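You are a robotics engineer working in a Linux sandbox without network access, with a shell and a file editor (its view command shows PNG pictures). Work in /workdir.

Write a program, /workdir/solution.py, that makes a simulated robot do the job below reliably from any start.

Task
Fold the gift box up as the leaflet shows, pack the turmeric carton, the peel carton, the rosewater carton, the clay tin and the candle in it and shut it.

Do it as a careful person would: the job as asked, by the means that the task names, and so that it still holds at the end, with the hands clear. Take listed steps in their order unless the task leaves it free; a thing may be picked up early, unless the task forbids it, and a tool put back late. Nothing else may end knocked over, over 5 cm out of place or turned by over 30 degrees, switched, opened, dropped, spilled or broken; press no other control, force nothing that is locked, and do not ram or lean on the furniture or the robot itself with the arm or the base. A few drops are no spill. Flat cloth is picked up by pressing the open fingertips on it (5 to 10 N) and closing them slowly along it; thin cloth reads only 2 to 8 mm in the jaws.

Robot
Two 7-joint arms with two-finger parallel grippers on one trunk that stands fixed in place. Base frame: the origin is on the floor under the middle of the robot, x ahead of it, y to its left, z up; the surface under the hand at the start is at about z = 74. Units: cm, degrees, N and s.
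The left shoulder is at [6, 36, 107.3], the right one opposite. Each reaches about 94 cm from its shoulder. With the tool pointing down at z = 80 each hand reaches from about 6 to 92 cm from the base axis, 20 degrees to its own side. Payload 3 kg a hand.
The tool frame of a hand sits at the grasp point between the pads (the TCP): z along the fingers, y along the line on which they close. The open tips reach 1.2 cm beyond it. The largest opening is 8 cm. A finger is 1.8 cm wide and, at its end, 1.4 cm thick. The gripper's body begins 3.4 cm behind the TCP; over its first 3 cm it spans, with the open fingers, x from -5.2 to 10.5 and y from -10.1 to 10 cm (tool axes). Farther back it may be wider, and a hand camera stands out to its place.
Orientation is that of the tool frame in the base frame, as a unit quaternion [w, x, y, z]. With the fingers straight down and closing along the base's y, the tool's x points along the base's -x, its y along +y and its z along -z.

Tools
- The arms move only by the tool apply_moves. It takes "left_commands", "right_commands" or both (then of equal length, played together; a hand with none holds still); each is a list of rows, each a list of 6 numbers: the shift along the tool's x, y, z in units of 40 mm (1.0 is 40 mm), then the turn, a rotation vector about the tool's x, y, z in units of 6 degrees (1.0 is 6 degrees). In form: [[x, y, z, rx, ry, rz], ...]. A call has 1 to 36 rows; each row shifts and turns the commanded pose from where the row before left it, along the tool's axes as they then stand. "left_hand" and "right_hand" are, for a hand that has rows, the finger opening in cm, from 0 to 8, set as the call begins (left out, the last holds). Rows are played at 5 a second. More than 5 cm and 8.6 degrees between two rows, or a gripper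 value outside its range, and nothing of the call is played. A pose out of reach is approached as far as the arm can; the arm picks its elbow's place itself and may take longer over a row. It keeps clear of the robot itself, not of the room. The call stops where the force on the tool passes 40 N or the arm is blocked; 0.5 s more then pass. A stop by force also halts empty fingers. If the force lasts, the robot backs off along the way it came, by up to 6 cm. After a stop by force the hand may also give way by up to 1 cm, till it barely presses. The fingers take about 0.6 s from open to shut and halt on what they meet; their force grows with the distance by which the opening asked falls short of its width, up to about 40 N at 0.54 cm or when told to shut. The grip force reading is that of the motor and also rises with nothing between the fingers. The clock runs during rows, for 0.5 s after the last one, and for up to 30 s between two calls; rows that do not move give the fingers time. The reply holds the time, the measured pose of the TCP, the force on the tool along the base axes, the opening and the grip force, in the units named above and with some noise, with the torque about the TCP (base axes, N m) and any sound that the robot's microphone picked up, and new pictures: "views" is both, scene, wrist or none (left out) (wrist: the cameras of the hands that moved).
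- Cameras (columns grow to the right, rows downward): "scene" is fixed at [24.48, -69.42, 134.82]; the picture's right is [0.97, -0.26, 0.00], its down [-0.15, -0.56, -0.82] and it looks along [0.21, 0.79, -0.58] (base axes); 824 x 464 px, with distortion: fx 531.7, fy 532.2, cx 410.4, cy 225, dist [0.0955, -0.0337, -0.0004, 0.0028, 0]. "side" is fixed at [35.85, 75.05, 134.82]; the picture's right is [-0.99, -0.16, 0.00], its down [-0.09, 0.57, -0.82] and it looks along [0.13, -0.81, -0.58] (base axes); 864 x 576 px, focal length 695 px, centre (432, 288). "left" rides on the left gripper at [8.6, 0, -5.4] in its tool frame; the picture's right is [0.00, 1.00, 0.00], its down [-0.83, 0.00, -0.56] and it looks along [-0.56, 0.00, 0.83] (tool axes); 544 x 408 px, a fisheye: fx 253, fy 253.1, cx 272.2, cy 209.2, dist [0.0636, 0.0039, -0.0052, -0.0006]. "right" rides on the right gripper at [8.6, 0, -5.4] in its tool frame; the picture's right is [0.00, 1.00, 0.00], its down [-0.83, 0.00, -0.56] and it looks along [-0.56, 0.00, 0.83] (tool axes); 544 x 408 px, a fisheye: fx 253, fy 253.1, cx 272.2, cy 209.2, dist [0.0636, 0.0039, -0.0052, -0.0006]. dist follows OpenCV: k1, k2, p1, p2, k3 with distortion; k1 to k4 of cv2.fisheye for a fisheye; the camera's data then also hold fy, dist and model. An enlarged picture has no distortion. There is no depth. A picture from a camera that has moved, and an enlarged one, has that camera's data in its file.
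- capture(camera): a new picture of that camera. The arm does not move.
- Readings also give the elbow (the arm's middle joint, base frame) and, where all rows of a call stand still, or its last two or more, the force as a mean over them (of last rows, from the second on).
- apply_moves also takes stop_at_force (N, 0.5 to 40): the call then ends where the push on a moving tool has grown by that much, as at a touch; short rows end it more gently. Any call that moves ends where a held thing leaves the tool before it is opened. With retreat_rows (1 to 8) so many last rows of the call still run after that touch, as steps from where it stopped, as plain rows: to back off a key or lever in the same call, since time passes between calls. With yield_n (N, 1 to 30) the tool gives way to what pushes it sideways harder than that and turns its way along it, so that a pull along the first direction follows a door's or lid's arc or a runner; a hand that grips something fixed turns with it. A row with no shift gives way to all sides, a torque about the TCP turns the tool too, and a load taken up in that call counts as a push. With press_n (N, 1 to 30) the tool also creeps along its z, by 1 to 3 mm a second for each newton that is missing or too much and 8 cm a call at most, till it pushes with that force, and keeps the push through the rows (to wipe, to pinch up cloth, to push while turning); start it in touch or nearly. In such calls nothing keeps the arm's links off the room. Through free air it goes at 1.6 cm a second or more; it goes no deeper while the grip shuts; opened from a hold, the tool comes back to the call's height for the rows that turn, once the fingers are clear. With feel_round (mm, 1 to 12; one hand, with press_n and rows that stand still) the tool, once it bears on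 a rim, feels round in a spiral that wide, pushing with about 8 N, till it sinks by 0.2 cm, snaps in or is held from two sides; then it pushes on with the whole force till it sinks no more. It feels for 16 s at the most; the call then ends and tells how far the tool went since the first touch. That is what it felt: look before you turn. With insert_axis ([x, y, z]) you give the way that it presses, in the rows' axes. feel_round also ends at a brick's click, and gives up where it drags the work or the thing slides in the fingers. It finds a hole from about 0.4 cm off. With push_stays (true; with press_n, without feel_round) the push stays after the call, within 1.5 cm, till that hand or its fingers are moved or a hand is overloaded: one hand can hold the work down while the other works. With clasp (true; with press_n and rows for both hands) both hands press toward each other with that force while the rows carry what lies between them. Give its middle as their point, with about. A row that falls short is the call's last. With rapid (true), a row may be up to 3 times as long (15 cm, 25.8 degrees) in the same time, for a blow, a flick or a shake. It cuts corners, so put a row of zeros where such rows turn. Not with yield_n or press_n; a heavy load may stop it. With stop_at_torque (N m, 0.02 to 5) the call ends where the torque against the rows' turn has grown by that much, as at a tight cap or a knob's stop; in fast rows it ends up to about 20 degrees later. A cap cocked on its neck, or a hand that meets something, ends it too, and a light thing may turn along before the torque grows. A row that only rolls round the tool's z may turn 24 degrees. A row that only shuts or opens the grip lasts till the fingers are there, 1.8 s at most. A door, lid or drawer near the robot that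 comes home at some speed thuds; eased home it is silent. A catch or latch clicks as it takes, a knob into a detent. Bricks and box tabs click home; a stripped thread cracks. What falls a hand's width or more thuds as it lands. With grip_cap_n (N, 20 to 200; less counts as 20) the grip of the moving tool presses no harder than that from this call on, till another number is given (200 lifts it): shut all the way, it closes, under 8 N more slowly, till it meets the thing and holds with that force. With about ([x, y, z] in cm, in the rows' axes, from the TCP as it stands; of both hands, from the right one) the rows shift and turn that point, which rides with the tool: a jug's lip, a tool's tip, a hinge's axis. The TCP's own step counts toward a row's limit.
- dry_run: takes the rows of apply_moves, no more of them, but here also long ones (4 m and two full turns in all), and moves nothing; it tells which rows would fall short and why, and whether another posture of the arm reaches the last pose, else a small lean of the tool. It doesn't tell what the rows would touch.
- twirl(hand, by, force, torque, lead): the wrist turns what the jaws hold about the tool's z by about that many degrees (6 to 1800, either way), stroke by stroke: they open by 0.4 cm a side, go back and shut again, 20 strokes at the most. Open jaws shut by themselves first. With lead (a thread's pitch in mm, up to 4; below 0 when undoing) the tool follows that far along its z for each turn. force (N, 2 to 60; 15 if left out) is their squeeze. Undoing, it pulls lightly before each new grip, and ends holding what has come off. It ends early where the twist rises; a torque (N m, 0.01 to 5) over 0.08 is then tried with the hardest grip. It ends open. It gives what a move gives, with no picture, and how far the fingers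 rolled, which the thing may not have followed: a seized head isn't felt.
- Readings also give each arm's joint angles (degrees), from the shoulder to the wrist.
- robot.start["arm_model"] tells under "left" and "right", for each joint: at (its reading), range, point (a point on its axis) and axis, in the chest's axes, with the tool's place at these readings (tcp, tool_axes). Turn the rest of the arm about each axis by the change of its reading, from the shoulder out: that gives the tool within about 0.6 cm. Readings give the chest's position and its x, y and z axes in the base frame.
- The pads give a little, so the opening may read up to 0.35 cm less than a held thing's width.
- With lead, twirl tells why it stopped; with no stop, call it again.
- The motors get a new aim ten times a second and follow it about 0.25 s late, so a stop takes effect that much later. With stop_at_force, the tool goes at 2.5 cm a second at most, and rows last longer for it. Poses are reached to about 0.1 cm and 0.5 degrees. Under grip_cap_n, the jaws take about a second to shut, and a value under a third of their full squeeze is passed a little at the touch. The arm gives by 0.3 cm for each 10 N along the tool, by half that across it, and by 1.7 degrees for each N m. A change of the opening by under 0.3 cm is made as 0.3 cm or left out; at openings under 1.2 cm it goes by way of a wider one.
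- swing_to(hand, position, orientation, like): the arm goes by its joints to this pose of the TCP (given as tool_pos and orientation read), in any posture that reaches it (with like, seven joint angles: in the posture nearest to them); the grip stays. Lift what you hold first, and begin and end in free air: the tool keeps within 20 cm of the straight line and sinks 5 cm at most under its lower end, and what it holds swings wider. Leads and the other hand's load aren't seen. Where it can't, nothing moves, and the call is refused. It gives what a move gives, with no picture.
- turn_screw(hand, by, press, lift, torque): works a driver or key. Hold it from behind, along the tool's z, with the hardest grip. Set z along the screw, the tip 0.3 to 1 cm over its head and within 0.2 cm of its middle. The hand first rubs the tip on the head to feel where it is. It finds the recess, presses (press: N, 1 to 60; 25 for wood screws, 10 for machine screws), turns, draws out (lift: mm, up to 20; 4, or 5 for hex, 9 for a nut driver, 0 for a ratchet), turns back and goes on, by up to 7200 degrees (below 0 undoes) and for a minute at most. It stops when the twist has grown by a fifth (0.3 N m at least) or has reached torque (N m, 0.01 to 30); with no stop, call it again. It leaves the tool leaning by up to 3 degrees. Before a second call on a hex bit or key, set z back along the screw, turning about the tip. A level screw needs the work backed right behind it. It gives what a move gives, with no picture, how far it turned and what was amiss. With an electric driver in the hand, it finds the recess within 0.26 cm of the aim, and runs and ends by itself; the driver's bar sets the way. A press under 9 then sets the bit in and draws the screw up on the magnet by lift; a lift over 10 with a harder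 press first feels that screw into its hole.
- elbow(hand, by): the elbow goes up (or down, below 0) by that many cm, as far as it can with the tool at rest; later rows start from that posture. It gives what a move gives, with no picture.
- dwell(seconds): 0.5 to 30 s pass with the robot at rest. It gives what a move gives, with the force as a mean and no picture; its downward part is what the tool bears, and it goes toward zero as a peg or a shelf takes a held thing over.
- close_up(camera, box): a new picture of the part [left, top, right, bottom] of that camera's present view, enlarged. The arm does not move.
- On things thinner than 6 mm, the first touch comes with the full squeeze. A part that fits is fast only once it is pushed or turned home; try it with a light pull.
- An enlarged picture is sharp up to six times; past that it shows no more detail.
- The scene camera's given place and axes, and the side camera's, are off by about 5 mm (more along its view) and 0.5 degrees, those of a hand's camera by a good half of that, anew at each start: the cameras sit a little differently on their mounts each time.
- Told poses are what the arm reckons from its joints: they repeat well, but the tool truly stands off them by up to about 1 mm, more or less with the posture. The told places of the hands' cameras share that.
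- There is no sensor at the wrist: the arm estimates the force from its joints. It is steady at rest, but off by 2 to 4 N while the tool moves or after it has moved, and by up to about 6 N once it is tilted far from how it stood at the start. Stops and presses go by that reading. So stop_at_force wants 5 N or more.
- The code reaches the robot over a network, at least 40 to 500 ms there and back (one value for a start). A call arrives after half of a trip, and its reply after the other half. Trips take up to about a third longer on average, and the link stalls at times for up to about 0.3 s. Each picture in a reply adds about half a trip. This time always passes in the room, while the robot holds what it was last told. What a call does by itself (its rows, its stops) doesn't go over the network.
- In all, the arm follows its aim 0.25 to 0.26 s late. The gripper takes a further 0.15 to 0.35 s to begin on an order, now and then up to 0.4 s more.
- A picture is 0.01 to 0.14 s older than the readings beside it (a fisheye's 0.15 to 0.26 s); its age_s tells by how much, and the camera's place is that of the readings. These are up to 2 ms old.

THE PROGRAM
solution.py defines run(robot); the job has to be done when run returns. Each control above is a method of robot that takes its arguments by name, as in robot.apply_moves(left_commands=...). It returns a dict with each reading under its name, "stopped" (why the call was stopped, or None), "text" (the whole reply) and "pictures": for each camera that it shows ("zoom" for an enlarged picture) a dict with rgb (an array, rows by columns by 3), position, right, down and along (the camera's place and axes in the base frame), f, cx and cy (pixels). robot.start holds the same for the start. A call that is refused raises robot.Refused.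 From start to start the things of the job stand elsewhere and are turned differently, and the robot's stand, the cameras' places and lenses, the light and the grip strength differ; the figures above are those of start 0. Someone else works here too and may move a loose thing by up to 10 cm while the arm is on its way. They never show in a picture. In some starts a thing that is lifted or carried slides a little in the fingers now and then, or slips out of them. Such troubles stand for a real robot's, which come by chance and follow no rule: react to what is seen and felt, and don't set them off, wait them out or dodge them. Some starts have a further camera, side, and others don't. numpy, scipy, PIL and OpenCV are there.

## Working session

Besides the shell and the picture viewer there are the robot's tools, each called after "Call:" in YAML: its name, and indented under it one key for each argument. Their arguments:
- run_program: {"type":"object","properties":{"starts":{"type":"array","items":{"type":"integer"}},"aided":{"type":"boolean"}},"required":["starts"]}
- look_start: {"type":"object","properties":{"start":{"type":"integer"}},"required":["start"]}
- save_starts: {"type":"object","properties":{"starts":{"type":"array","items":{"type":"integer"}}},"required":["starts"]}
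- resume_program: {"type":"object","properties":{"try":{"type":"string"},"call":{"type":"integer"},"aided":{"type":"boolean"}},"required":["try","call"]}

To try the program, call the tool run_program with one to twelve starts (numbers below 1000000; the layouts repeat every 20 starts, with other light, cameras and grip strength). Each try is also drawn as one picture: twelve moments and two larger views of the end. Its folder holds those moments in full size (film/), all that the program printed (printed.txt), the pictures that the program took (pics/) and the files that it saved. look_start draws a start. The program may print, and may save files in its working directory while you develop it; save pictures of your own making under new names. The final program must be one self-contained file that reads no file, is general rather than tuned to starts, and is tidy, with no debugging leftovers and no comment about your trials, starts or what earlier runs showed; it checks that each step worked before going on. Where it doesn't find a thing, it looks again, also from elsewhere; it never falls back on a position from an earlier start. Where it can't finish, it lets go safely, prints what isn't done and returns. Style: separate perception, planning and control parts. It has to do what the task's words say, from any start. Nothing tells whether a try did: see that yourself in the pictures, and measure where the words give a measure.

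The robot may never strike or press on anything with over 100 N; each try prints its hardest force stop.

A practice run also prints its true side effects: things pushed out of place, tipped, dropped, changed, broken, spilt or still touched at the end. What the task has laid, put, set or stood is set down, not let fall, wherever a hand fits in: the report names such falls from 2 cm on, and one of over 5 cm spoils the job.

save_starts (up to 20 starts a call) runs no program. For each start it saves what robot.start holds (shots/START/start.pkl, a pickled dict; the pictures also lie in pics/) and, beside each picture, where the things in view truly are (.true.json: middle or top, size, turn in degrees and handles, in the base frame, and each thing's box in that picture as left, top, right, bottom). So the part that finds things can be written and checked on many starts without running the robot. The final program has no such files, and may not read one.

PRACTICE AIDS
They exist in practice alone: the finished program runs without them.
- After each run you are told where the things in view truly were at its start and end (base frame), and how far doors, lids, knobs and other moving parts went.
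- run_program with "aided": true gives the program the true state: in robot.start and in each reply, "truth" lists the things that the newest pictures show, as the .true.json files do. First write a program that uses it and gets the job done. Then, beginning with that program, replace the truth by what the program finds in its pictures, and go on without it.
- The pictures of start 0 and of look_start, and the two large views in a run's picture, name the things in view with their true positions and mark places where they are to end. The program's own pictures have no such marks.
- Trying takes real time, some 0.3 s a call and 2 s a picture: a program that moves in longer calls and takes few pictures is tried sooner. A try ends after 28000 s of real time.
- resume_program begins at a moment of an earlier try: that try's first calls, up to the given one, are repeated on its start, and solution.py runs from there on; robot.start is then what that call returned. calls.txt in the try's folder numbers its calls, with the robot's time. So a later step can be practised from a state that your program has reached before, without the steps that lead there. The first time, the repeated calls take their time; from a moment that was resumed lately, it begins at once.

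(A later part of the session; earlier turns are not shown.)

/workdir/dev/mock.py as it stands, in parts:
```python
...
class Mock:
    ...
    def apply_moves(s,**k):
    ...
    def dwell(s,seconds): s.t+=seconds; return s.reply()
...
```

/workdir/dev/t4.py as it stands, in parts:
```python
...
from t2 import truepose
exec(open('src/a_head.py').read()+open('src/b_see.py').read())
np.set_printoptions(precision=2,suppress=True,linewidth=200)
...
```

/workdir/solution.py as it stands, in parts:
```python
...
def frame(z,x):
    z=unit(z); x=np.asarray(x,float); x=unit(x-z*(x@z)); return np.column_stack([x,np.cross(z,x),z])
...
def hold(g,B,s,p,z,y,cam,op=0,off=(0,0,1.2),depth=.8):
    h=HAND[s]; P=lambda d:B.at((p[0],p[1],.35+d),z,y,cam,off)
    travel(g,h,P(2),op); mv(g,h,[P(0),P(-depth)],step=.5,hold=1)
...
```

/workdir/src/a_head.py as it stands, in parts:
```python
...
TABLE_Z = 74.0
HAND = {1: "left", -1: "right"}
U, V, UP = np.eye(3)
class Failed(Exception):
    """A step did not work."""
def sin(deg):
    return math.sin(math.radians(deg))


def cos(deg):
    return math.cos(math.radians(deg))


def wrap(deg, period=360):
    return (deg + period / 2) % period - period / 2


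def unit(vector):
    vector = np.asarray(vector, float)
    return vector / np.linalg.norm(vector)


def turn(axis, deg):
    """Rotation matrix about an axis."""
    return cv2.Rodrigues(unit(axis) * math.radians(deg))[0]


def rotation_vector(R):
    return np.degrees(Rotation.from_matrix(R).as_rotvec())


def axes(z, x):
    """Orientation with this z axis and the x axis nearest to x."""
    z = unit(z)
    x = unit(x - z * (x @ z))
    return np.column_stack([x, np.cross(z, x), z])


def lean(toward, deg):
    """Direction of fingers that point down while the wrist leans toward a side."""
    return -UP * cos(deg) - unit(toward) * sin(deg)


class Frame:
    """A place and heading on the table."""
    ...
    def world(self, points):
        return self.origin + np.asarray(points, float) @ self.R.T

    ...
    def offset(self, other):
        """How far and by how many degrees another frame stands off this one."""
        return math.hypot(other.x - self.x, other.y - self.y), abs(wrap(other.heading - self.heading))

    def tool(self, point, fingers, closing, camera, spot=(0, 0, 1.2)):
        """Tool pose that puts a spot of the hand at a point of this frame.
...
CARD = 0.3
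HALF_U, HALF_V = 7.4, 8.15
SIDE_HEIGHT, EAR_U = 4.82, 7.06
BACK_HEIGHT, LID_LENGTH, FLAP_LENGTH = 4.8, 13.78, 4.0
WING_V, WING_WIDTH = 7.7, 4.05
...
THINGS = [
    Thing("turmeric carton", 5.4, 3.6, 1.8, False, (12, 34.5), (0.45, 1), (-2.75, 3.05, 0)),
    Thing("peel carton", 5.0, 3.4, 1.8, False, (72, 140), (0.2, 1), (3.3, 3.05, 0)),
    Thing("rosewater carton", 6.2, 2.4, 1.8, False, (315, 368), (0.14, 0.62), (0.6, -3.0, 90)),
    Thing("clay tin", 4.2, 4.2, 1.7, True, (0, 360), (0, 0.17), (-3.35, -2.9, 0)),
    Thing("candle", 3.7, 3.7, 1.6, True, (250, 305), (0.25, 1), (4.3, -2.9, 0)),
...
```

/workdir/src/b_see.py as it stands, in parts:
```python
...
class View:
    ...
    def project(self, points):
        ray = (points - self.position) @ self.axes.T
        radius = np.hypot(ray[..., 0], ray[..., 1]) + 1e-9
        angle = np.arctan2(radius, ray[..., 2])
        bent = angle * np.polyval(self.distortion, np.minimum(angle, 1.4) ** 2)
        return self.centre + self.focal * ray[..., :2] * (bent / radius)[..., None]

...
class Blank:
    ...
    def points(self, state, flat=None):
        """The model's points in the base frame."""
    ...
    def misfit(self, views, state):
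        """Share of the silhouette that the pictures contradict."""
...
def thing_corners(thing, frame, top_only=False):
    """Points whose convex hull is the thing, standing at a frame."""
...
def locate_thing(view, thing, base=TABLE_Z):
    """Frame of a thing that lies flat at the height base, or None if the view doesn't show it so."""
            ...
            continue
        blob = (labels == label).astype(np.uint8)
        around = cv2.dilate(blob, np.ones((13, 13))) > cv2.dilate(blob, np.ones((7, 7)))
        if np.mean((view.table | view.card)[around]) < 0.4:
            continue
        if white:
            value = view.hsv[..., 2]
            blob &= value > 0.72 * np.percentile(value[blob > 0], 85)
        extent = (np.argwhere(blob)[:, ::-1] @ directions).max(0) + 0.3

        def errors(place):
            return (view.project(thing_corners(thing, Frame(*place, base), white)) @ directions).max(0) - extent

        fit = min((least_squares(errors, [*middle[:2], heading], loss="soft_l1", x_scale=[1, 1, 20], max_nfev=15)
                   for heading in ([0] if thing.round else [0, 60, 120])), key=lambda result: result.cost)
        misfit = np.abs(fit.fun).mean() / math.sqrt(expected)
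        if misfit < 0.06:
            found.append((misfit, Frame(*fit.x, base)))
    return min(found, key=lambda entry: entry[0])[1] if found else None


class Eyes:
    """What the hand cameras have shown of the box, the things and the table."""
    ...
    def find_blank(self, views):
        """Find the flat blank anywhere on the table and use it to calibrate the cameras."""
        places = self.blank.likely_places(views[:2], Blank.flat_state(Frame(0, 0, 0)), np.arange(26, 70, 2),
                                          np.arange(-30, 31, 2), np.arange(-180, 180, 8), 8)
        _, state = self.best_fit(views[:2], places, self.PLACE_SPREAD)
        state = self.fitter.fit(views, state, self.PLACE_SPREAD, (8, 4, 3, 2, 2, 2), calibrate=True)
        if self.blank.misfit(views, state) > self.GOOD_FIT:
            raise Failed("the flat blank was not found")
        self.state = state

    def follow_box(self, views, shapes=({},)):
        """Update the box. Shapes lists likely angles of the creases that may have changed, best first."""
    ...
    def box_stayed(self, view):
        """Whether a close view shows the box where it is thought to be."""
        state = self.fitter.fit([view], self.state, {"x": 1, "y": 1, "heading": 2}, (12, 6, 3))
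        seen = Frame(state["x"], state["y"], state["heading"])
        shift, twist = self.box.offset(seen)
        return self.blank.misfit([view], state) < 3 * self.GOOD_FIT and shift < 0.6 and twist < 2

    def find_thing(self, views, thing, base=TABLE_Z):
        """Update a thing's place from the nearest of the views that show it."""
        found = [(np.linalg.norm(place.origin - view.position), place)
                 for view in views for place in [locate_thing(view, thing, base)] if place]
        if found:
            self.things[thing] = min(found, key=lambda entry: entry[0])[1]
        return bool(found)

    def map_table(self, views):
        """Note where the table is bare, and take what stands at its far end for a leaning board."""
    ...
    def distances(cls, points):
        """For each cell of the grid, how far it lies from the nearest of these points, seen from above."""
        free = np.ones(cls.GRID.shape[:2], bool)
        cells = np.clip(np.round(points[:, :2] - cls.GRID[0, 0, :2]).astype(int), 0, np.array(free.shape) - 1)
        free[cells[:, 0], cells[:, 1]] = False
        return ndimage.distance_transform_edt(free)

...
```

```bash
cd /workdir && python3 - <<'E'
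s=open('src/b_see.py').read()
s=s.replace('''            return (view.project(thing_corners(thing, Frame(*place, base), white)) @ directions).max(0) - extent
''','''            error = (view.project(thing_corners(thing, Frame(*place, base), white)) @ directions).max(0) - extent
            return error - np.clip(error.mean(), -0.5, 2)  # blurred edges shrink the blob all round
''').replace("@ directions).max(0) + 0.3","@ directions).max(0)").replace("if misfit < 0.06:","if misfit < 0.05:")
open('src/b_see.py','w').write(s)
E
cat > src/c_plan.py <<'E'


# ======================================================================= planning
# A pose is a pair of TCP position and orientation matrix; a path is a list of poses.

BASE = Frame(0, 0, 0)
FOLDING_PLACE = Frame(40, -1.5, -6)  # both hands reach all round the flat blank
LID_PLACE = Frame(35, -1, -6)  # the far end of the lid is within reach
CLOSING_PLACE = Frame(45, 2, -18)  # the left hand can brace while the right one shuts
GRIP_HEIGHT = 0.65  # of the fingertips above a thing's foot, so that the palm clears the walls


def shifted(pose, shift):
    return pose[0] + shift, pose[1]


def backed_off(pose, distance):
    return shifted(pose, -distance * pose[1][:, 2])


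def turned(pose, about, axis, deg):
    R = turn(axis, deg)
    return about + R @ (pose[0] - about), R @ pose[1]


def between(a, b, step):
    """Evenly spaced points from a (left out) to b."""
    a, b = np.array(a, float), np.array(b, float)
    return list(np.linspace(a, b, max(1, math.ceil(np.linalg.norm(b - a) / step)) + 1)[1:])


def hand_boxes(opening):
    """The hand as boxes (x, y, z from and to) in the tool frame."""
    half = opening / 2
    return np.array([
        [-1.9, 1.9, -10.1, 10.1, -8, -3.4], [-4.2, 4.2, -10.1, 10.1, -15, -8], [-5, 5, -5, 5, -30, -15],
        [-5.2, -1.9, -1.6, 1.6, -8.2, -4.6], [7.6, 11, -1.3, 1.3, -8.4, -5], [2, 8, -0.5, 0.5, -9.8, -6.8],
        [-0.9, 0.9, half, half + 1.4, -0.6, 1.2], [-0.9, 0.9, -half - 1.4, -half, -0.6, 1.2],
        [-1.1, 1.1, half, half + 2.6, -3.4, -0.6], [-1.1, 1.1, -half - 2.6, -half, -3.4, -0.6]])


def clearance(pose, boxes, points):
    """Least distance between boxes that ride on the tool and points."""
    local = (points - pose[0]) @ pose[1]
    gaps = np.maximum(np.maximum(boxes[:, ::2] - local[:, None], local[:, None] - boxes[:, 1::2]), 0)
    return math.sqrt((gaps**2).sum(2).min(initial=1e4))


def wrist_heading(s, R):
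    """Where the hand's camera stands: 0 toward the robot, 90 outward, 180 away from it."""
    x = Rotation.align_vectors([-UP], [R[:, 2]])[0].apply(R[:, 0])
    return wrap(math.degrees(math.atan2(s * x[1], -x[0])) - 90) + 90


def camera_side(s, heading):
    return np.array([-cos(heading), s * sin(heading), 0])


def blend(s, first, last, share):
    """Orientation between two others, turning the way that the wrist can."""
    heading = wrist_heading(s, first) * (1 - share) + wrist_heading(s, last) * share
    fingers = first[:, 2] * (1 - share) + last[:, 2] * share
    return Rotation.align_vectors([unit(fingers)], [-UP])[0].as_matrix() @ axes(-UP, camera_side(s, heading))


def route(s, start, goal, boxes, obstacles, lowest=9):
    """Path that goes up, across at the least height that clears the obstacles, and down."""
    twist = abs(wrist_heading(s, start[1]) - wrist_heading(s, goal[1]))
    count = max(1, math.ceil(twist / 8), math.ceil(np.linalg.norm(goal[0][:2] - start[0][:2]) / 4))
    shares = np.linspace(0, 1, count + 1)
    orientations = [start[1]] + [blend(s, start[1], goal[1], share) for share in shares[1:-1]] + [goal[1]]
    for height in np.arange(lowest, 30, 2.5):
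        ends = [np.array([*pose[0][:2], max(pose[0][2], TABLE_Z + height)]) for pose in (start, goal)]
        across = [(ends[0] + (ends[1] - ends[0]) * share, R) for share, R in zip(shares, orientations)]
        if all(clearance(pose, boxes, obstacles) > 1.0 for pose in across):
            break
    return across + [goal]


def viewpoint(s, x, y, height, heading=90, tilt=0):
    """Pose from which a hand's camera looks down and toward the fingers' side."""
    camera = camera_side(s, heading)
    return BASE.tool((x, y, height), lean(camera, tilt), np.cross(camera, UP), camera, (0, 0, 0))


def box_viewpoint(box, s, u=4):
    return box.tool((u, s * 16, 23), lean(s * V, 12), U, s * V, (0, 0, 0))


# ---- moving the blank and the things


def blank_way(box, goal):
    """Frames that shift the flat blank's middle to its new place and then turn it there."""
    middle, twist = np.array([6.0, 0, 0]), wrap(goal.heading - box.heading)
    steps = [(point, box.heading) for point in [box.world(middle)] + between(box.world(middle), goal.world(middle), 2)]
    steps += [(goal.world(middle), box.heading + part[0]) for part in between([0], [twist], 6)]
    return [Frame(*(point - turn(UP, heading) @ middle)[:2], heading) for point, heading in steps]


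def drag_path(s, way, depth=0.45):
    """Both open fingertips press on the blank's middle and take it along a way."""
    twist = wrap(way[-1].heading - way[0].heading)
    camera = camera_side(s, 75 + s * twist / 2) @ way[0].R
    return [frame.tool((6, 0, CARD - depth), -UP, np.cross(camera, UP), camera) for frame in way]


def work_area(blank, box):
    """Points of the table that the blank and the hands will need."""
    def patch(frame, us, vs):
        return frame.world([(u, v, 0) for u in np.arange(*us) for v in np.arange(*vs)])

    swept = [frame.world(blank.flat) for frame in blank_way(box, FOLDING_PLACE)] if box else []
    return np.vstack(swept + [patch(FOLDING_PLACE, (-20, 32), (-15, 15.5)), patch(LID_PLACE, (-9, 34), (-13, 13.5)),
                              patch(CLOSING_PLACE, (-9, 6), (-10, 10.5)), patch(CLOSING_PLACE, (6, 28), (-16, 16.5))])


def parking_place(thing, place, bare, work_distance, others):
    """The nearest roomy spot of bare table outside the work area, on the thing's own side."""
    x, y = Eyes.GRID[..., 0], Eyes.GRID[..., 1]
    edge = ndimage.distance_transform_edt(bare | (Eyes.distances(thing_corners(thing, place)) < 2.5))
    neighbour = Eyes.distances(others)
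    allowed = (x >= 28) & (x <= 62) & (np.abs(y) <= 42) & (y * side_of(place) > -4)
    for room in (1, 0.8, 0.6):
        fit = allowed & (work_distance >= 5.2 * room) & (edge >= 4.5 * room) & (neighbour >= 7.5 * room)
        if fit.any():
            cell = np.argmin(np.where(fit, np.hypot(x - place.x, y - place.y), np.inf))
            return Frame(x.flat[cell], y.flat[cell], 0)
    raise Failed(f"there is no free place for the {thing.name}")


def side_of(place):
    return 1 if place.y > 0 else -1


def grip_poses(s, place, height=GRIP_HEIGHT, headings=(0,)):
    """Poses that close the fingers across these headings of a frame, with the wrist in its range."""
    poses = [place.tool((0, 0, height), -UP, turn(UP, heading) @ V, way * turn(UP, heading) @ U)
             for heading in headings for way in (1, -1)]
    return [pose for pose in poses if -55 <= wrist_heading(s, pose[1]) <= 215]


def best_grip(s, thing, place, obstacles, lengthwise=False):
    """The roomiest way to take a thing: its pose, the width gripped and the room that the hand has."""
    choices = [(pose, thing.width) for pose in grip_poses(s, place, headings=range(0, 180, 15) if thing.round else [0])]
    if lengthwise and not thing.round:
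        choices += [(pose, thing.length) for pose in grip_poses(s, place, headings=[90])]
    rated = [(pose, width, clearance(pose, hand_boxes(width + 1.4), obstacles)) for pose, width in choices]
    return max(rated, key=lambda entry: min(entry[2], 1.5) - abs(wrist_heading(s, entry[0][1]) - 45) / 300
               - 0.2 * (entry[1] - thing.width))


def slot_of(box, thing):
    u, v, heading = thing.slot
    return Frame(*box.world((u, v, 0))[:2], box.heading + heading, TABLE_Z + CARD)


# ---- folding


def finger_press(box, s, u, v, depth):
    """One finger of the open hand, leaning outward, presses on the flat card."""
    return box.tool((u, v, CARD - depth), lean(s * V, 15) - U * sin(5.5), -U, s * V, (0.9, -5.35, 1.2))


def fist_press(box, s, u, v, depth):
    """The shut fingers press on the flat card."""
    return box.tool((u, v, CARD - depth), lean(s * V, 10), U, s * V)


class Flap:
    """A side or a wing: a panel that lies flat, with its crease along u, and is folded inward."""

    OPENING = 6.5

    def __init__(self, box, s, u, v, width):
        self.box, self.out, self.width = box, s * V, width
        self.crease = np.array([u, s * v, 0.0])

    def pad(self, reach, z, angle=0):
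        """The pad of the outer finger at a distance from the crease."""
        tilt = math.degrees(0.33 / self.OPENING) + 8 * max(0, angle - 28) / 26
        return self.box.tool(self.crease + self.out * reach + UP * z, lean(self.out, tilt), self.out, -U,
                             (0, self.OPENING / 2, 1.2))

    def approach(self):
        """Down to the table beside the free edge, and in against that edge."""
        beside = self.width + 0.5
        return ([self.pad(beside, z) for z in (0.7, 0.3, 0.1, -0.05)]
                + [self.pad(*spot) for spot in between((beside, -0.05), (self.width - 0.3, -0.05), 0.13)])

    def stroke(self, top):
        """The pad drags the edge up by friction."""
        return [self.pad((self.width - np.interp(a, [0, 6, 25, 55], [0.3, 0.7, 0.7, 0.4])) * cos(a),
                         (self.width - 0.25) * sin(a), a) for a in np.arange(2, top + 0.1, 2)]

    def release(self, top):
        """Level off the edge, so that it isn't dragged down again."""
        z, beside = (self.width - 0.25) * sin(top), self.width + 0.6
        spots = between(((self.width - 0.7) * cos(top), z), (beside, z), 0.5) + [(beside, z)] * 2
        return [self.pad(*spot) for spot in spots]

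    def knuckle(self, reach, z):
        """The inner face of the shut fingers at a distance from the crease."""
        return self.box.tool(self.crease + self.out * reach + UP * z, lean(self.out, 10), U, self.out, (-0.9, 0, 1.2))

    def pushed_to(self, angle):
        radius = self.width - 1.15
        return self.knuckle(radius * cos(angle) + 0.15 * sin(angle),
                            0.15 + radius * sin(angle) - 0.15 * cos(angle) + 0.3 * np.clip((angle - 150) / 30, 0, 1))

    def scoop(self):
        """Under the lifted edge and up to the upright."""
        return [self.knuckle(self.width * cos(a) + 0.15 * sin(a) - 0.25, max(0.6, self.width * sin(a) - 0.9))
                for a in np.arange(20, 75, 7)]


def ear_pose(box, s, end, angle, wall=84, height=2.5):
    """The fingers astride an ear (end -1: front, +1: back) of a side that stands at the angle wall."""
    rise, inward = s * V * cos(wall) + UP * sin(wall), -s * V * sin(wall) + UP * cos(wall)
    along, across = end * U * cos(angle) + inward * sin(angle), inward * cos(angle) - end * U * sin(angle)
    point = np.array([end * EAR_U, s * HALF_V, CARD / 2]) + rise * height + along * (4.5 if end < 0 else 4.1)
    return box.tool(point, -rise, across, -along)


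def side_grip(box, s, angle, height):
    """The fingers astride a side, near its back end."""
    rise, inward = s * V * cos(angle) + UP * sin(angle), -s * V * sin(angle) + UP * cos(angle)
    return box.tool(np.array([4.3, s * HALF_V, CARD / 2]) + rise * height, -rise * cos(20) - U * sin(20), inward, U)


def front_grip(box, s, height):
    """The fingers astride the finished front wall."""
    return box.tool((-7.1, s * 1.0, height), lean(s * V, 18), U, s * V)


class FrontWall:
    """Poses for rolling the front wall over the ears; x and z count from its crease."""

    OPENING = 4.2

    def __init__(self, box, s):
        self.box, self.s = box, s

    def pose(self, x, z, tilt, along):
        return self.box.tool((x - HALF_U, self.s * 4.0, CARD / 2 + z), lean(-U, tilt), U, self.s * V, (0, along, 1.2))

    def push(self, x, z, opening=0.0):
        """The back of the leading finger at a point."""
        return self.pose(x, z, 15, opening / 2 + 1.35)

    def roll(self, angle):
        """The leading finger bends the inner wall over from the upright."""
        rise = 4.86 + 4.2 * cos(angle) + 0.15 * sin(angle) + 0.35 * np.clip((angle - 70) / 20, 0, 1)
        return self.push(4.2 * sin(angle) - 0.15 * cos(angle), rise, self.OPENING)

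    def clamp(self, z, opening, tilt=0):
        """The pad of the trailing finger on the wall's outside."""
        return self.pose(-0.15, z, tilt, -opening / 2)


class Lid:
    """Poses on the chain of back wall, lid and flap, whose creases stand at back, lid and flap degrees."""

    def __init__(self, box, s, v):
        self.box, self.s, self.v = box, s, s * v

    @staticmethod
    def along(angle):
        return np.array([cos(angle), sin(angle)])

    @staticmethod
    def outward(angle):
        return np.array([sin(angle), -cos(angle)])

    def creases(self, back, lid):
        """Where the lid's and the flap's creases lie, as (u, z)."""
        first = np.array([HALF_U, CARD / 2]) + BACK_HEIGHT * self.along(back)
        return first, first + LID_LENGTH * self.along(back + lid)

    def rear_pad(self, point, tilt):
        """The tip of the open hand's far pad at (u, z), the wrist leaning toward the lid's side."""
        return self.box.tool((point[0], self.v, point[1]), lean(U, tilt), U, self.s * V, (0, 4, 1.2))

    def behind(self, edge, tilt, depth):
        """The far pad reaches this deep past an edge."""
        return self.rear_pad(edge - depth * np.array([sin(tilt), cos(tilt)]), tilt)

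    def lift_by_flap(self, back, lid):
        angle = back + lid
        tilt = np.interp(angle, [10, 58, 85, 102], [16, 32, 25, 0])
        crease = self.creases(back, lid)[1] + 0.15 * self.outward(angle)
        if angle < 90 - tilt:
            return self.behind(crease + 3.92 * self.along(angle), tilt, np.interp(angle, [5, 58], [1.9, 1.1]))
        return self.rear_pad(crease + np.interp(angle, [58, 100], [2.8, 1.5]) * self.along(angle), tilt)

    def flap_grip(self, back, lid, flap, opening=0.0):
        """The fingers astride the flap; while they are open, the far pad bears on it."""
        angle = back + lid + flap
        point = self.creases(back, lid)[1] + 1.5 * self.along(angle) - max(0, opening / 2 - 0.15) * self.outward(angle)
        down = lean(U, 90 - angle)
        return self.box.tool((point[0], self.v, point[1]), down * cos(15) - self.s * V * sin(15),
                             np.cross(down, V), self.s * V)

    def on_lid(self, back, lid, radius, tilt):
        angle = back + lid
        return self.rear_pad(self.creases(back, lid)[0] + radius * self.along(angle) + 0.15 * self.outward(angle), tilt)

    def swing(self, back, lid):
        """The far pad pushes the lid over from behind."""
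        angle = back + lid
        tilt = np.interp(angle, [95, 125, 150], [22, 10, 0])
        if angle < 90 - tilt:
            return self.behind(self.creases(back, lid)[1] + 0.15 * self.outward(angle), tilt, 1.3)
        return self.on_lid(back, lid, np.interp(angle, [68, 100, 125], [12.48, 11.5, 9.5]), tilt)

    def tuck(self, back, angle, flap):
        """The far pad holds the lid at an angle to the table while the near one bends the flap in."""
        first, second = self.creases(back, angle - back)
        near = second + 2.3 * self.along(angle + flap) + 0.15 * self.outward(angle + flap)
        face = first + 0.15 * self.outward(angle)
        depth = (near - face) @ self.outward(angle)
        far = face + ((near - face) @ self.along(angle) - math.sqrt(64 - depth**2)) * self.along(angle)
        return self.rear_pad(far, math.degrees(math.asin((near[1] - far[1]) / 8)))


def brace_pose(box, s, depth):
    """One finger, leaning well outward, presses on the top edge of a side."""
    return box.tool((-4.5, s * 8.3, 5.0 - depth), lean(s * V, 28) + U * sin(12), U * cos(5) - s * V * sin(5), s * V,
                    (-0.5, 4, 1.2))
E
cat > src/d_arms.py <<'E'


# ======================================================================== control


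class Arms:
    """Plays paths on the two arms and keeps their readings."""

    def __init__(self, robot):
        self.robot, self.reading = robot, robot.start
        self.aim = {s: self.pose(s) for s in HAND}

    def pose(self, s):
        w, x, y, z = self.reading[HAND[s] + "_orientation"]
        return np.array(self.reading[HAND[s] + "_tool_pos"], float), Rotation.from_quat([x, y, z, w]).as_matrix()

    def opening(self, s):
        return self.reading[HAND[s] + "_opening"]

    def give(self, s):
        """How far the tool has given way from its aim."""
        return self.pose(s)[0] - self.aim[s][0]

    def divide(self, paths, step, twist):
        """Cut the hands' paths into equally many rows that are no longer than step and twist."""
        rows = {s: [self.aim[s]] for s in paths}
        for k in range(max(map(len, paths.values()))):
            legs = {}
            for s, path in paths.items():
                (start, first), (end, last) = rows[s][-1], path[min(k, len(path) - 1)]
                legs[s] = start, end - start, first, rotation_vector(first.T @ last)
            count = max(math.ceil(max(np.linalg.norm(shift) / step, np.linalg.norm(spin) / twist, 1) - 1e-6)
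                        for _, shift, _, spin in legs.values())
            for s, (start, shift, first, spin) in legs.items():
                rows[s] += [(start + shift * share, first @ cv2.Rodrigues(np.radians(spin * share))[0])
                            for share in np.arange(1, count + 1) / count]
        return {s: poses[1:] for s, poses in rows.items()}

    def move_both(self, paths, openings=(), step=3.0, twist=7.0, rest=0, feeling=False, **options):
        """Play paths together. A stop is a failure, unless feeling for it; then it is returned."""
        poses = {s: rows + [rows[-1]] * rest for s, rows in self.divide(paths, step, twist).items()}
        fingers = {HAND[s] + "_hand": float(np.clip(opening, 0, 8)) for s, opening in dict(openings).items()}
        for first in range(0, max(map(len, poses.values())), 36):
            commands = {}
            for s in poses:
                part = [self.aim[s]] + poses[s][first:first + 36]
                commands[HAND[s] + "_commands"] = [
                    [*((b[0] - a[0]) @ a[1] / 4).tolist(), *(rotation_vector(a[1].T @ b[1]) / 6).tolist()]
                    for a, b in zip(part, part[1:])]
                self.aim[s] = part[-1]
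            self.reading = self.robot.apply_moves(**commands, **fingers, **options)
            fingers = {}
            if self.reading["stopped"]:
                self.aim = {s: self.pose(s) for s in HAND}
                if not feeling:
                    raise Failed(f"a move was stopped ({self.reading['stopped']})")
                return self.reading["stopped"]
        return None

    def move(self, s, path, opening=None, **options):
        return self.move_both({s: path}, {} if opening is None else {s: opening}, **options)

    def grip(self, s, force=200):
        """Shut the fingers where they are; returns the width of what they hold."""
        self.move(s, [self.aim[s]], 0, rest=6, grip_cap_n=force)
        return self.opening(s)

    def wait(self, seconds):
        self.reading = self.robot.dwell(seconds=seconds)
E
cat > src/e_job.py <<'E'


class Job:
    """The steps of the task. Each looks at its result and raises Failed if it didn't work."""

    def __init__(self, robot):
        self.robot = robot
        self.arms, self.eyes = Arms(robot), Eyes(robot)
        self.packed = []

    # ---- getting about and looking

    def travel(self, goals, openings=(), lowest=9, load=None, rest=1):
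        """Bring hands to poses by way of free air; load is the thing that the hand carries."""
        arms, obstacles, paths = self.arms, self.eyes.obstacles(load), {}
        for s, goal in goals.items():
            boxes = hand_boxes(max(arms.opening(s), dict(openings).get(s, 0)))
            if load:
                boxes = np.vstack([boxes, [-3.1, 3.1, -3.1, 3.1, 0, 1.2 + GRIP_HEIGHT]])
            paths[s] = route(s, arms.aim[s], goal, boxes, obstacles, lowest)
        arms.move_both(paths, openings, step=2.5 if load else 4.2, twist=8.3, rest=rest)
        for s, goal in goals.items():
            if np.linalg.norm(arms.give(s)) > 0.3:
                arms.aim[s] = arms.pose(s)
                arms.move(s, [goal], rest=2)
                if np.linalg.norm(arms.give(s)) > 0.3:
                    raise Failed(f"the {HAND[s]} hand did not reach its place")

    def reach(self, s, goal, opening=None, **options):
        self.travel({s: goal}, {} if opening is None else {s: opening}, **options)

    def views_from(self, goals):
        self.travel(goals, dict.fromkeys(goals, 8), rest=2)
        return [self.eyes.view(s) for s in goals]

    def look_at_box(self, shapes=({},), u=4):
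        """Lift both hands and measure the box, from a second place if need be."""
        try:
            self.eyes.follow_box(self.views_from({s: box_viewpoint(self.eyes.box, s, u) for s in HAND}), shapes)
        except Failed:
            self.eyes.follow_box(self.views_from({s: viewpoint(s, 44, s * 22, 32) for s in HAND}), shapes)
        return self.eyes.state

    def check_box_stayed(self, s):
        if not self.eyes.box_stayed(self.eyes.view(s)):
            raise Failed("the box has been moved")

    def let_go(self):
        """Open the fingers a little and draw both hands back from whatever they touch."""
        arms = self.arms
        for s in HAND:
            pose = arms.aim[s] = arms.pose(s)
            if pose[0][2] < TABLE_Z + 20:
                arms.move(s, [pose] * 4 + [backed_off(pose, 5)], min(8, arms.opening(s) + 1.5), step=1, feeling=True)

    def persist(self, action, done, look, what, tries=4):
        """Repeat an action and look at its result until that is as wanted."""
        reason = "it did not take"
        for _ in range(tries):
            if done():
                return
            try:
                action()
            except Failed as failure:
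                reason = str(failure)
                self.let_go()
            look()
        if not done():
            raise Failed(f"{what}: {reason}")

    # ---- getting ready

    def survey(self):
        """Find the blank, the things and the bare table, and calibrate the cameras on the blank."""
        eyes, views = self.eyes, []
        rounds = [[(45, 26, 30, 90), (36, 20, 22, 10), (54, 20, 22, 170), (43, 14, 25, 90)],
                  [(34, 32, 26, 60), (56, 32, 26, 120)], [(45, 22, 38, 90)]]
        for places in rounds:
            for x, y, height, heading in places:
                views += self.views_from({s: viewpoint(s, x, s * y, height, heading) for s in HAND})
            if not eyes.find_blank(views):
                missing = ["flat blank"]
                continue
            missing = [thing.name for thing in THINGS if not eyes.find_thing(views, thing)]
            if not missing:
                eyes.map_table(views)
                return
        raise Failed("not found: " + ", ".join(missing))

    def make_room(self, blank_moves):
        """Set aside each thing that lies where the box or the hands will be."""
        eyes = self.eyes
        distance = Eyes.distances(work_area(eyes.blank, eyes.box if blank_moves else None))
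        for thing in THINGS:
            cells = Eyes.distances(thing_corners(thing, eyes.things[thing])) == 0
            if thing not in self.packed and distance[cells].min() < 1.2:
                self.set_aside(thing, distance)

    def place_blank(self):
        """Slide the flat blank to where the hands reach all round it."""
        arms, eyes = self.arms, self.eyes

        def in_place():
            shift, twist = eyes.box.offset(FOLDING_PLACE)
            return shift < 1.0 and twist < 2.5

        def slide():
            path = drag_path(-1, blank_way(eyes.box, FOLDING_PLACE))
            self.clear_hand(1)
            self.reach(-1, shifted(path[0], 3 * UP), 8, rest=2)
            self.check_box_stayed(-1)
            arms.move(-1, [shifted(path[0], UP), path[0]], step=0.5, rest=1)
            arms.move(-1, path, step=0.8, twist=4)
            arms.move(-1, [shifted(path[-1], 2 * UP)], step=0.7)
            eyes.expect(FOLDING_PLACE)

        def look():
            self.look_at_box()
            self.make_room(True)

        self.make_room(True)
        self.persist(slide, in_place, look, "placing the blank", 5)

    def clear_hand(self, s):
        self.reach(s, viewpoint(s, 42, s * 27, 24, tilt=10))

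    # ---- handling the things

    def search(self, thing):
        """Find a thing again: around its last place first, then all over the table."""
        last = self.eyes.things[thing]
        s = side_of(last)
        self.clear_hand(-s)
        rounds = [{s: viewpoint(s, np.clip(last.x, 34, 58), last.y + s * 3, 22)}]
        rounds += [{side: viewpoint(side, x, side * y, 28) for side in HAND} for x, y in ((45, 15), (34, 28), (56, 28))]
        for goals in rounds:
            if self.eyes.find_thing(self.views_from(goals), thing):
                return
        raise Failed(f"the {thing.name} was not found again")

    def pick(self, thing, lengthwise=False):
        """Grip a thing where it lies. Returns the side and its pose in the hand, or None if it wasn't there."""
        arms, eyes = self.arms, self.eyes
        place = eyes.things[thing]
        s = side_of(place)
        self.clear_hand(-s)
        grip, width, _ = best_grip(s, thing, place, eyes.obstacles(thing), lengthwise)
        self.reach(s, shifted(grip, 4 * UP), 8, rest=2)
        if not eyes.find_thing([eyes.view(s)], thing):
            self.search(thing)
            return None
        shift, twist = place.offset(eyes.things[thing])
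        if shift > 1.5 or not thing.round and abs(wrap(twist, 180)) > 20:
            return None
        place = eyes.things[thing]
        headings = range(0, 180, 5) if thing.round else [0, 90]
        grip = max(grip_poses(s, place, headings=headings, slack=25), key=lambda pose: pose[1][:, 0] @ grip[1][:, 0])
        arms.move(s, [shifted(grip, 2 * UP)], width + 1.4, step=0.8, rest=1)
        if arms.move(s, [grip], step=0.5, feeling=True, stop_at_force=7) or abs(arms.grip(s, 20) - width) > 0.55:
            self.let_go()
            self.search(thing)
            return None
        return s, width

    def carry(self, s, thing, width, goals):
        """Carry the gripped thing through poses. Returns whether it is still held."""
        try:
            self.arms.move(s, [shifted(self.arms.aim[s], 2.6 * UP)], step=1)
            for goal in goals:
                self.reach(s, goal, lowest=4.4, load=thing)
        except Failed:
            if self.arms.opening(s) > width - 0.8:
                raise
        return self.arms.opening(s) > width - 0.8

    def set_down(self, s, grip, width):
        """Lower the gripped thing till it stands, and let go of it."""
        arms = self.arms
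        arms.move(s, [shifted(grip, -0.15 * UP)], step=0.4, rest=1, feeling=True, stop_at_force=6)
        pose = arms.aim[s]
        arms.move(s, [pose] * 4 + [shifted(pose, 2.5 * UP), shifted(pose, 6.5 * UP)], width + 0.6, step=1.3)

    def bring(self, thing, target, lengthwise=False, gate=False):
        """One attempt to take a thing to a frame; afterwards its place is seen anew."""
        arms, eyes = self.arms, self.eyes
        held = self.pick(thing, lengthwise)
        if not held:
            return
        s, width = held
        heading = wrist_heading(s, arms.aim[s][1])
        poses = grip_poses(s, target, headings=[0] if width == thing.width else [90])
        grip = min(poses, key=lambda pose: abs(wrist_heading(s, pose[1]) - 45) + 0.2 * abs(wrist_heading(s, pose[1]) - heading))
        goals = [shifted(grip, (5.9 if gate else 2.6) * UP)]
        if gate and abs(eyes.box.local(arms.aim[s][0])[1]) > 10:
            beside = eyes.box.world((-1, s * 19, 0))
            goals.insert(0, (np.array([*beside[:2], grip[0][2] + 2.6]), grip[1]))
        if self.carry(s, thing, width, goals):
            self.set_down(s, grip, width)
            eyes.things[thing] = target
            self.reach(s, shifted(grip, 9 * UP), 8, rest=2)
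            if eyes.find_thing([eyes.view(s)], thing):
                return
        else:
            eyes.things[thing] = Frame(*arms.aim[s][0][:2], 0)
        self.search(thing)

    def set_aside(self, thing, work_distance):
        eyes = self.eyes
        others = np.vstack([thing_corners(*entry) for entry in eyes.things.items() if entry[0] != thing])
        target = parking_place(thing, eyes.things[thing], eyes.bare, work_distance, others)
        self.persist(lambda: self.bring(thing, target, lengthwise=True),
                     lambda: eyes.things[thing].offset(target)[0] < 1.5, lambda: None,
                     f"setting the {thing.name} aside", 7)

    # ---- folding

    def hold_down(self, s, pose_at, opening, depth):
        """Press the card on the table with a hand, once a look has shown it still in place."""
        self.reach(s, pose_at(-2.5), opening, rest=2)
        self.check_box_stayed(s)
        self.arms.move(s, [pose_at(0), pose_at(depth)], step=0.5, rest=1)

    def lift_edge(self, s, flap):
        """Work a flat panel's edge up from the table in strokes of the pad."""
        arms = self.arms
        self.reach(s, flap.pad(flap.width + 0.5, 2), Flap.OPENING)
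        for top in (16, 28, 54):
            arms.move(s, flap.approach(), step=0.6, rest=1)
            arms.move(s, flap.stroke(top))
            arms.move(s, flap.release(top))

    def push_over(self, s, flap, angle, top, seconds):
        """Push a panel that stands at an angle over to top, and hold it there for its crease to set."""
        arms = self.arms
        if angle < 60:
            self.reach(s, flap.knuckle(flap.width + 0.9, 2.5), 0, lowest=5)
            arms.move(s, [flap.knuckle(flap.width + 0.7, 0.6)] + flap.scoop(), step=0.6)
        else:
            self.reach(s, flap.knuckle(flap.width * cos(min(angle, 85)) + 1.5, flap.width - 1.2), 0)
        arms.move(s, [flap.pushed_to(a) for a in np.linspace(80, top, math.ceil((top - 80) / 6) + 1)], step=0.6)
        if seconds:
            arms.wait(seconds)
        arms.move(s, [flap.pushed_to(a) for a in np.arange(top, 80, -14)] + [flap.knuckle(2.2, 5.5)], step=1.2)

    def fold_flap(self, s, crease, u, v, width, hold_v, top, least):
        """Fold a side or a wing up, bending it far past the upright so that it springs back to there."""
        eyes = self.eyes

        def fold():
            nonlocal top
            box, angle = eyes.box, eyes.state[crease]
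            flap = Flap(box, s, u, v, width)
            self.hold_down(-s, lambda depth: finger_press(box, -s, u - 0.8, -s * hold_v, depth), 8, 1.1)
            if angle < 18:
                self.lift_edge(s, flap)
            elif angle > 60:
                top = min(top + 10, 178)
            self.push_over(s, flap, angle, top, 6)
            eyes.state[crease] = 90

        def look():
            self.look_at_box([{crease: angle} for angle in (92, 70, 45, 22, 0)], 0.5 * u + 2)

        self.persist(fold, lambda: eyes.state[crease] > least, look, f"folding the {crease}")

    def fold_sides(self):
        for s in HAND:
            self.fold_flap(s, f"{HAND[s]} side", 0, HALF_V, SIDE_HEIGHT, 4.2, 155, 84)

    def fold_ear(self, s, end):
        arms, box = self.arms, self.eyes.box
        crease = f"{HAND[s]} {'front' if end < 0 else 'back'} ear"
        first = self.eyes.state[crease]
        self.reach(s, ear_pose(box, s, end, first, 88, 6.2), 5)
        arms.move(s, [ear_pose(box, s, end, first, 88)], step=1.3)
        angles = [first] * 2 + list(np.linspace(first, 152, math.ceil((152 - first) / 8.3) + 1))
        arms.move(s, [ear_pose(box, s, end, angle) for angle in angles], 0.6, twist=8.5)
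        arms.wait(4)
        arms.move(s, [ear_pose(box, s, end, angle) for angle in np.linspace(144, 89, 8)], twist=8.5)
        held = arms.grip(s, 20) > 0.15
        arms.move(s, [ear_pose(box, s, end, 89, 90)], twist=3)
        arms.move(s, [ear_pose(box, s, end, 89, 90)] * 4 + [ear_pose(box, s, end, 89, 90, 7)], 2.5, step=1.5)
        if not held:
            raise Failed(f"the {crease} was not between the fingers")
        self.eyes.state[crease] = 89

    def fold_ears(self):
        eyes = self.eyes
        for s in HAND:
            ears = {1: f"{HAND[s]} back ear", -1: f"{HAND[s]} front ear"}

            def fold():
                self.hold_down(-s, lambda depth: fist_press(eyes.box, -s, 22, -s * 9.3, depth), 0, 0.6)
                for end, crease in ears.items():
                    if eyes.state[crease] < 70:
                        self.fold_ear(s, end)

            def look():
                self.look_at_box([{f"{HAND[s]} side": 90, ears[1]: back, ears[-1]: front}
                                  for back, front in ((89, 89), (89, -20), (-20, 89), (-20, -20))])

            self.persist(fold, lambda: all(eyes.state[crease] > 70 for crease in ears.values()), look,
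                         f"folding the {HAND[s]} ears")

    def roll_front_wall(self):
        """The left hand holds a side while the right one rolls the wall over the ears and locks its tabs."""
        arms, box, state = self.arms, self.eyes.box, self.eyes.state
        wall, side = FrontWall(box, -1), np.clip(state["left side"], 75, 92)
        self.reach(1, side_grip(box, 1, side, 6.8), 4, rest=2)
        self.check_box_stayed(1)
        arms.move(1, [side_grip(box, 1, side, 2.4)], step=1.4)
        arms.move(1, [side_grip(box, 1, side, 2.4)] + [side_grip(box, 1, 89, 2.4)] * 3, 1.2)
        if arms.grip(1) < 0.15:
            raise Failed("the left side was not between the fingers")
        held = side_grip(box, 1, 89, 1.8)

        def tipped(deg):
            return turned(held, box.world((HALF_U, 0, 0)), box.R @ V, deg)

        arms.move(1, [held, tipped(6)], twist=2)
        self.reach(-1, wall.push(-11.7, 2.5), 0)
        arms.move(-1, [wall.push(-11.5, 1.0), wall.push(-10.2, 1.0)], step=0.5)
        arms.move_both({-1: [wall.push(-9.8, 1.4), wall.push(-9.4, 2)], 1: [tipped(3), held]}, step=0.3, twist=1.5)
        arms.move(-1, [wall.push(-8.4, 3.9), wall.push(-6.6, 6.1), wall.push(-3.7, 8.1)], step=0.7)
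        arms.move(-1, [wall.push(-3.7, 8.1, wall.OPENING)] * 3 + [wall.roll(0)], wall.OPENING, step=0.7)
        arms.move(-1, [wall.roll(angle) for angle in range(10, 91, 10)], step=0.4)
        arms.move(-1, [wall.push(4.2, 4.6, wall.OPENING)], step=0.3)
        arms.move(-1, [wall.push(4.1, 4.6, 3)] * 5, 3, step=0.3)
        self.release(1)
        self.clear_hand(1)
        arms.move(-1, [wall.clamp(3, 3, 8), wall.clamp(1.9, 3)], step=0.3, twist=2)
        arms.move(-1, [wall.clamp(1.9, 2.3)] * 4 + [wall.clamp(0.8, 2.3)], 2.3, step=0.4)
        arms.move(-1, [wall.clamp(0.8, 1.0)] * 8, 0, step=0.3, grip_cap_n=200)
        width = arms.opening(-1)
        self.release(-1)
        if not 0.7 < width < 1.1:
            raise Failed("the tabs did not go into their slots")

    def release(self, s):
        """Let go of a wall and draw the fingers off it."""
        pose = self.arms.aim[s] = self.arms.pose(s)
        self.arms.move(s, [pose] * 4 + [backed_off(pose, 5.5)], self.arms.opening(s) + 2.5, step=1.6)

    def fold_front(self):
        eyes = self.eyes

        def look():
            self.look_at_box([{"front wall": wall, "wall top": top, "inner wall": inner}
                              for wall, top, inner in ((90, 82, 98), (50, 40, 45), (45, 0, 0), (0, 0, 0))])

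        self.persist(self.roll_front_wall, lambda: eyes.state["front wall"] > 80, look, "folding the front wall")

    def take_front_wall(self, s):
        box = self.eyes.box
        self.reach(s, front_grip(box, s, 7), 4, rest=2)
        self.check_box_stayed(s)
        self.arms.move(s, [front_grip(box, s, 2)], step=1.5)
        if not 0.7 < self.arms.grip(s) < 1.3:
            raise Failed("the front wall was not between the fingers")

    def move_tray(self, goal):
        """Slide the box to a frame by its front wall."""
        arms, eyes = self.arms, self.eyes

        def in_place():
            shift, twist = eyes.box.offset(goal)
            return shift < 1.2 and twist < 3

        def slide():
            self.take_front_wall(-1)
            there = front_grip(goal, -1, 2)
            arms.move(-1, [shifted(arms.aim[-1], 0.2 * UP), shifted(there, 0.2 * UP), there], step=1, twist=3)
            eyes.expect(goal)
            self.release(-1)

        self.persist(slide, in_place, lambda: self.look_at_box(u=9), "moving the box")

    def fold_wings(self):
        for s in HAND:
            self.fold_flap(s, f"{HAND[s]} wing", 21.3, WING_V, WING_WIDTH, 5, 165, 89)

    def raise_back_wall(self):
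        """Stand the back wall up by the flap's edge, then bend the flap while lowering the lid again."""
        arms, box = self.arms, self.eyes.box
        lid, back = Lid(box, 1, 3), self.eyes.state["back wall"]
        self.take_front_wall(-1)
        held = arms.aim[-1]

        def tipped(deg):
            return turned(held, box.world((-7.55, 0, 0)), box.R @ V, -deg)

        if back < 15:
            self.reach(1, lid.rear_pad((31, 2.5), 16), 8)
            arms.move(1, [lid.rear_pad((31, 0.5), 16)], step=0.6)
            arms.move(-1, [tipped(4.6)], twist=1.5)
            arms.move(1, [lid.rear_pad((29.35, 0.5), 16)], step=0.5)
            arms.move_both({1: [lid.lift_by_flap(5, 3), lid.lift_by_flap(7, 4)], -1: [tipped(2.3), held]}, step=0.5)
            back = 10
        else:
            self.reach(1, shifted(lid.lift_by_flap(back, self.eyes.state["lid"]), box.R @ U * 1.5), 8)
        arms.move(1, [lid.lift_by_flap(b, min(12, b / 2)) for b in np.linspace(back, 90, 21)], step=1.7)
        arms.move(1, [lid.flap_grip(90, 12, 0, 8)], twist=4)
        for opening in (6, 4, 2):
            arms.move(1, [lid.flap_grip(90, 12, 0, opening)], opening, step=1.2)
        arms.move(1, [lid.flap_grip(90, 12, 0)] * 3, 0.6)
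        if arms.grip(1, 20) < 0.15:
            raise Failed("the flap was not between the fingers")
        arms.move(1, [lid.flap_grip(b, 15, np.interp(b, [10, 90], [101, 0])) for b in range(86, 9, -4)], rest=10)
        arms.move(1, [lid.flap_grip(b, 15, flap) for b, flap in np.linspace((10, 101), (33, 58), 8)])
        self.eyes.state.update({"back wall": 38, "lid": 3, "flap": 56})
        self.release(1)
        self.release(-1)

    def fold_back(self):
        eyes = self.eyes

        def look():
            self.look_at_box([{"back wall": back, "lid": lid, "flap": flap}
                              for back, lid, flap in ((38, 3, 56), (40, 3, 0), (20, 0, 0), (0, 0, 0))], 9)

        self.persist(self.raise_back_wall, lambda: eyes.state["back wall"] > 20 and eyes.state["flap"] > 35, look,
                     "folding the back wall and the flap")

    # ---- packing and shutting

    def pack(self, thing):
        eyes = self.eyes

        def in_slot():
            shift, twist = eyes.things[thing].offset(slot_of(eyes.box, thing))
            return shift < 0.6 and (thing.round or abs(wrap(twist, 180)) < 10)

        self.persist(lambda: self.bring(thing, slot_of(eyes.box, thing), gate=True), in_slot, lambda: None,
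                     f"packing the {thing.name}", 7)
        self.packed.append(thing)

    def shut_lid(self):
        """The left hand braces the tray; the right one swings the lid over and tucks the flap in."""
        arms, box, state = self.arms, self.eyes.box, self.eyes.state
        lid, back, bend, flap = Lid(box, -1, -2.8), state["back wall"], state["lid"], state["flap"]
        self.hold_down(1, lambda depth: brace_pose(box, 1, depth), 8, 1.05)
        first = lid.swing(back - 2, bend + 1)
        self.reach(-1, shifted(first, box.R @ U * 1.5), 8)
        swing = [(b, max(bend, 10)) for b in np.arange(back - 2, 88, 4)] + [(90, l) for l in np.arange(max(bend, 12), 65, 4)]
        arms.move(-1, [first] + [lid.swing(*angles) for angles in swing], step=1.5)
        arms.move(-1, [lid.tuck(89, 156, flap - 2)], step=0.5)
        tuck = [(86, 156, f) for f in np.arange(flap + 2, 81, 4)] + [
            (85, 156, 85), (85, 156, 90), (85, 157, 95), (85, 158, 101),
            (86, 160, 101), (86, 162, 100), (86, 164, 97), (86, 166, 94), (86, 167.5, 92)]
        arms.move(-1, [lid.tuck(*angles) for angles in tuck], step=0.3)
        arms.move(-1, [lid.on_lid(87, 82, 7.6, 5)] + [lid.on_lid(88, l, 7.6, 7) for l in (84, 87, 90)], step=0.3, rest=1)
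        arms.move(-1, [shifted(arms.aim[-1], 2 * UP)], step=0.4)
        arms.move(-1, [shifted(arms.aim[-1], 7 * UP)], step=1.5)
        state.update({"back wall": 88, "lid": 92, "flap": 88})

    def shut(self):
        eyes = self.eyes

        def look():
            self.look_at_box([{"back wall": back, "lid": lid, "flap": flap}
                              for back, lid, flap in ((88, 92, 88), (80, 75, 70), (55, 45, 58), (45, 25, 58), (38, 3, 56))])

        self.persist(self.shut_lid, lambda: eyes.state["back wall"] > 78 and eyes.state["back wall"] + eyes.state["lid"] > 174,
                     look, "shutting the lid")

    def steps(self):
        """The whole job in order, as pairs of a description and a function."""
        return [
            ("find the blank and the things", self.survey),
            ("lay the blank ready", self.place_blank),
            ("fold the sides up", self.fold_sides),
            ("fold the ears in", self.fold_ears),
            ("roll and lock the front wall", self.fold_front),
            ("draw the box nearer", lambda: self.move_tray(LID_PLACE)),
            ("fold the wings", self.fold_wings),
            ("fold the back wall and the flap", self.fold_back),
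            ("set the box ready for packing", lambda: self.move_tray(CLOSING_PLACE)),
            *[(f"pack the {thing.name}", lambda thing=thing: self.pack(thing)) for thing in THINGS],
            ("look at the packed box", lambda: self.look_at_box([{"back wall": 38, "lid": 3, "flap": 56}], 9)),
            ("shut the lid", self.shut),
        ]


def run(robot):
    job = Job(robot)
    steps = job.steps()
    for number, (_, step) in enumerate(steps):
        try:
            step()
        except (Failed, robot.Refused) as failure:
            job.let_go()
            print(f"Stopped: {failure}. Not done: " + "; ".join(what for what, _ in steps[number:]))
            return
    print("The box is folded, packed and shut.")
E
python3 - <<'E'
s=open('/workdir/src/b_see.py').read()
s=s.replace('''        """Find the flat blank anywhere on the table and use it to calibrate the cameras."""''','''        """Find the flat blank anywhere on the table and calibrate the cameras on it; tells whether it did."""''')
s=s.replace('''        if self.blank.misfit(views, state) > self.GOOD_FIT:
            raise Failed("the flat blank was not found")
        self.state = state
''','''        self.state = state if self.blank.misfit(views, state) < self.GOOD_FIT else None
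        return self.state is not None

    def expect(self, frame):
        """Take note that the box has been moved to a frame."""
        self.state.update(x=frame.x, y=frame.y, heading=frame.heading)
''')
s=s.replace('''    def find_thing(self, views, thing, base=TABLE_Z):
        """Update a thing's place from the nearest of the views that show it."""
        found = [(np.linalg.norm(place.origin - view.position), place)
                 for view in views for place in [locate_thing(view, thing, base)] if place]
''','''    def find_thing(self, views, thing):
        """Update a thing's place from the nearest of the views that show it."""
        found = []
        for view in views:
            place = locate_thing(view, thing)
            if place and np.all(np.abs(self.box.local(place.origin)[:2]) < (HALF_U, HALF_V)):
                place = locate_thing(view, thing, TABLE_Z + CARD)
            if place:
                found.append((np.linalg.norm(place.origin - view.position), place))
''')
open('/workdir/src/b_see.py','w').write(s)
s=open('/workdir/src/c_plan.py').read()
s=s.replace("def grip_poses(s, place, height=GRIP_HEIGHT, headings=(0,)):","def grip_poses(s, place, headings, slack=0):").replace("place.tool((0, 0, height), -UP","place.tool((0, 0, GRIP_HEIGHT), -UP").replace("if -55 <= wrist_heading(s, pose[1]) <= 215]","if -45 - slack <= wrist_heading(s, pose[1]) <= 215 + slack]")
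open('/workdir/src/c_plan.py','w').write(s)
E
cat > build.sh <<'E'
#!/bin/bash
# ./build.sh [extra files...]  -> solution.py
cd /workdir; cat src/a_head.py src/b_see.py src/c_plan.py src/d_arms.py src/e_job.py "$@" > solution.py; python3 -m py_compile solution.py
E
chmod +x build.sh; ./build.sh; wc -l solution.py
```

```text
1420 solution.py
```

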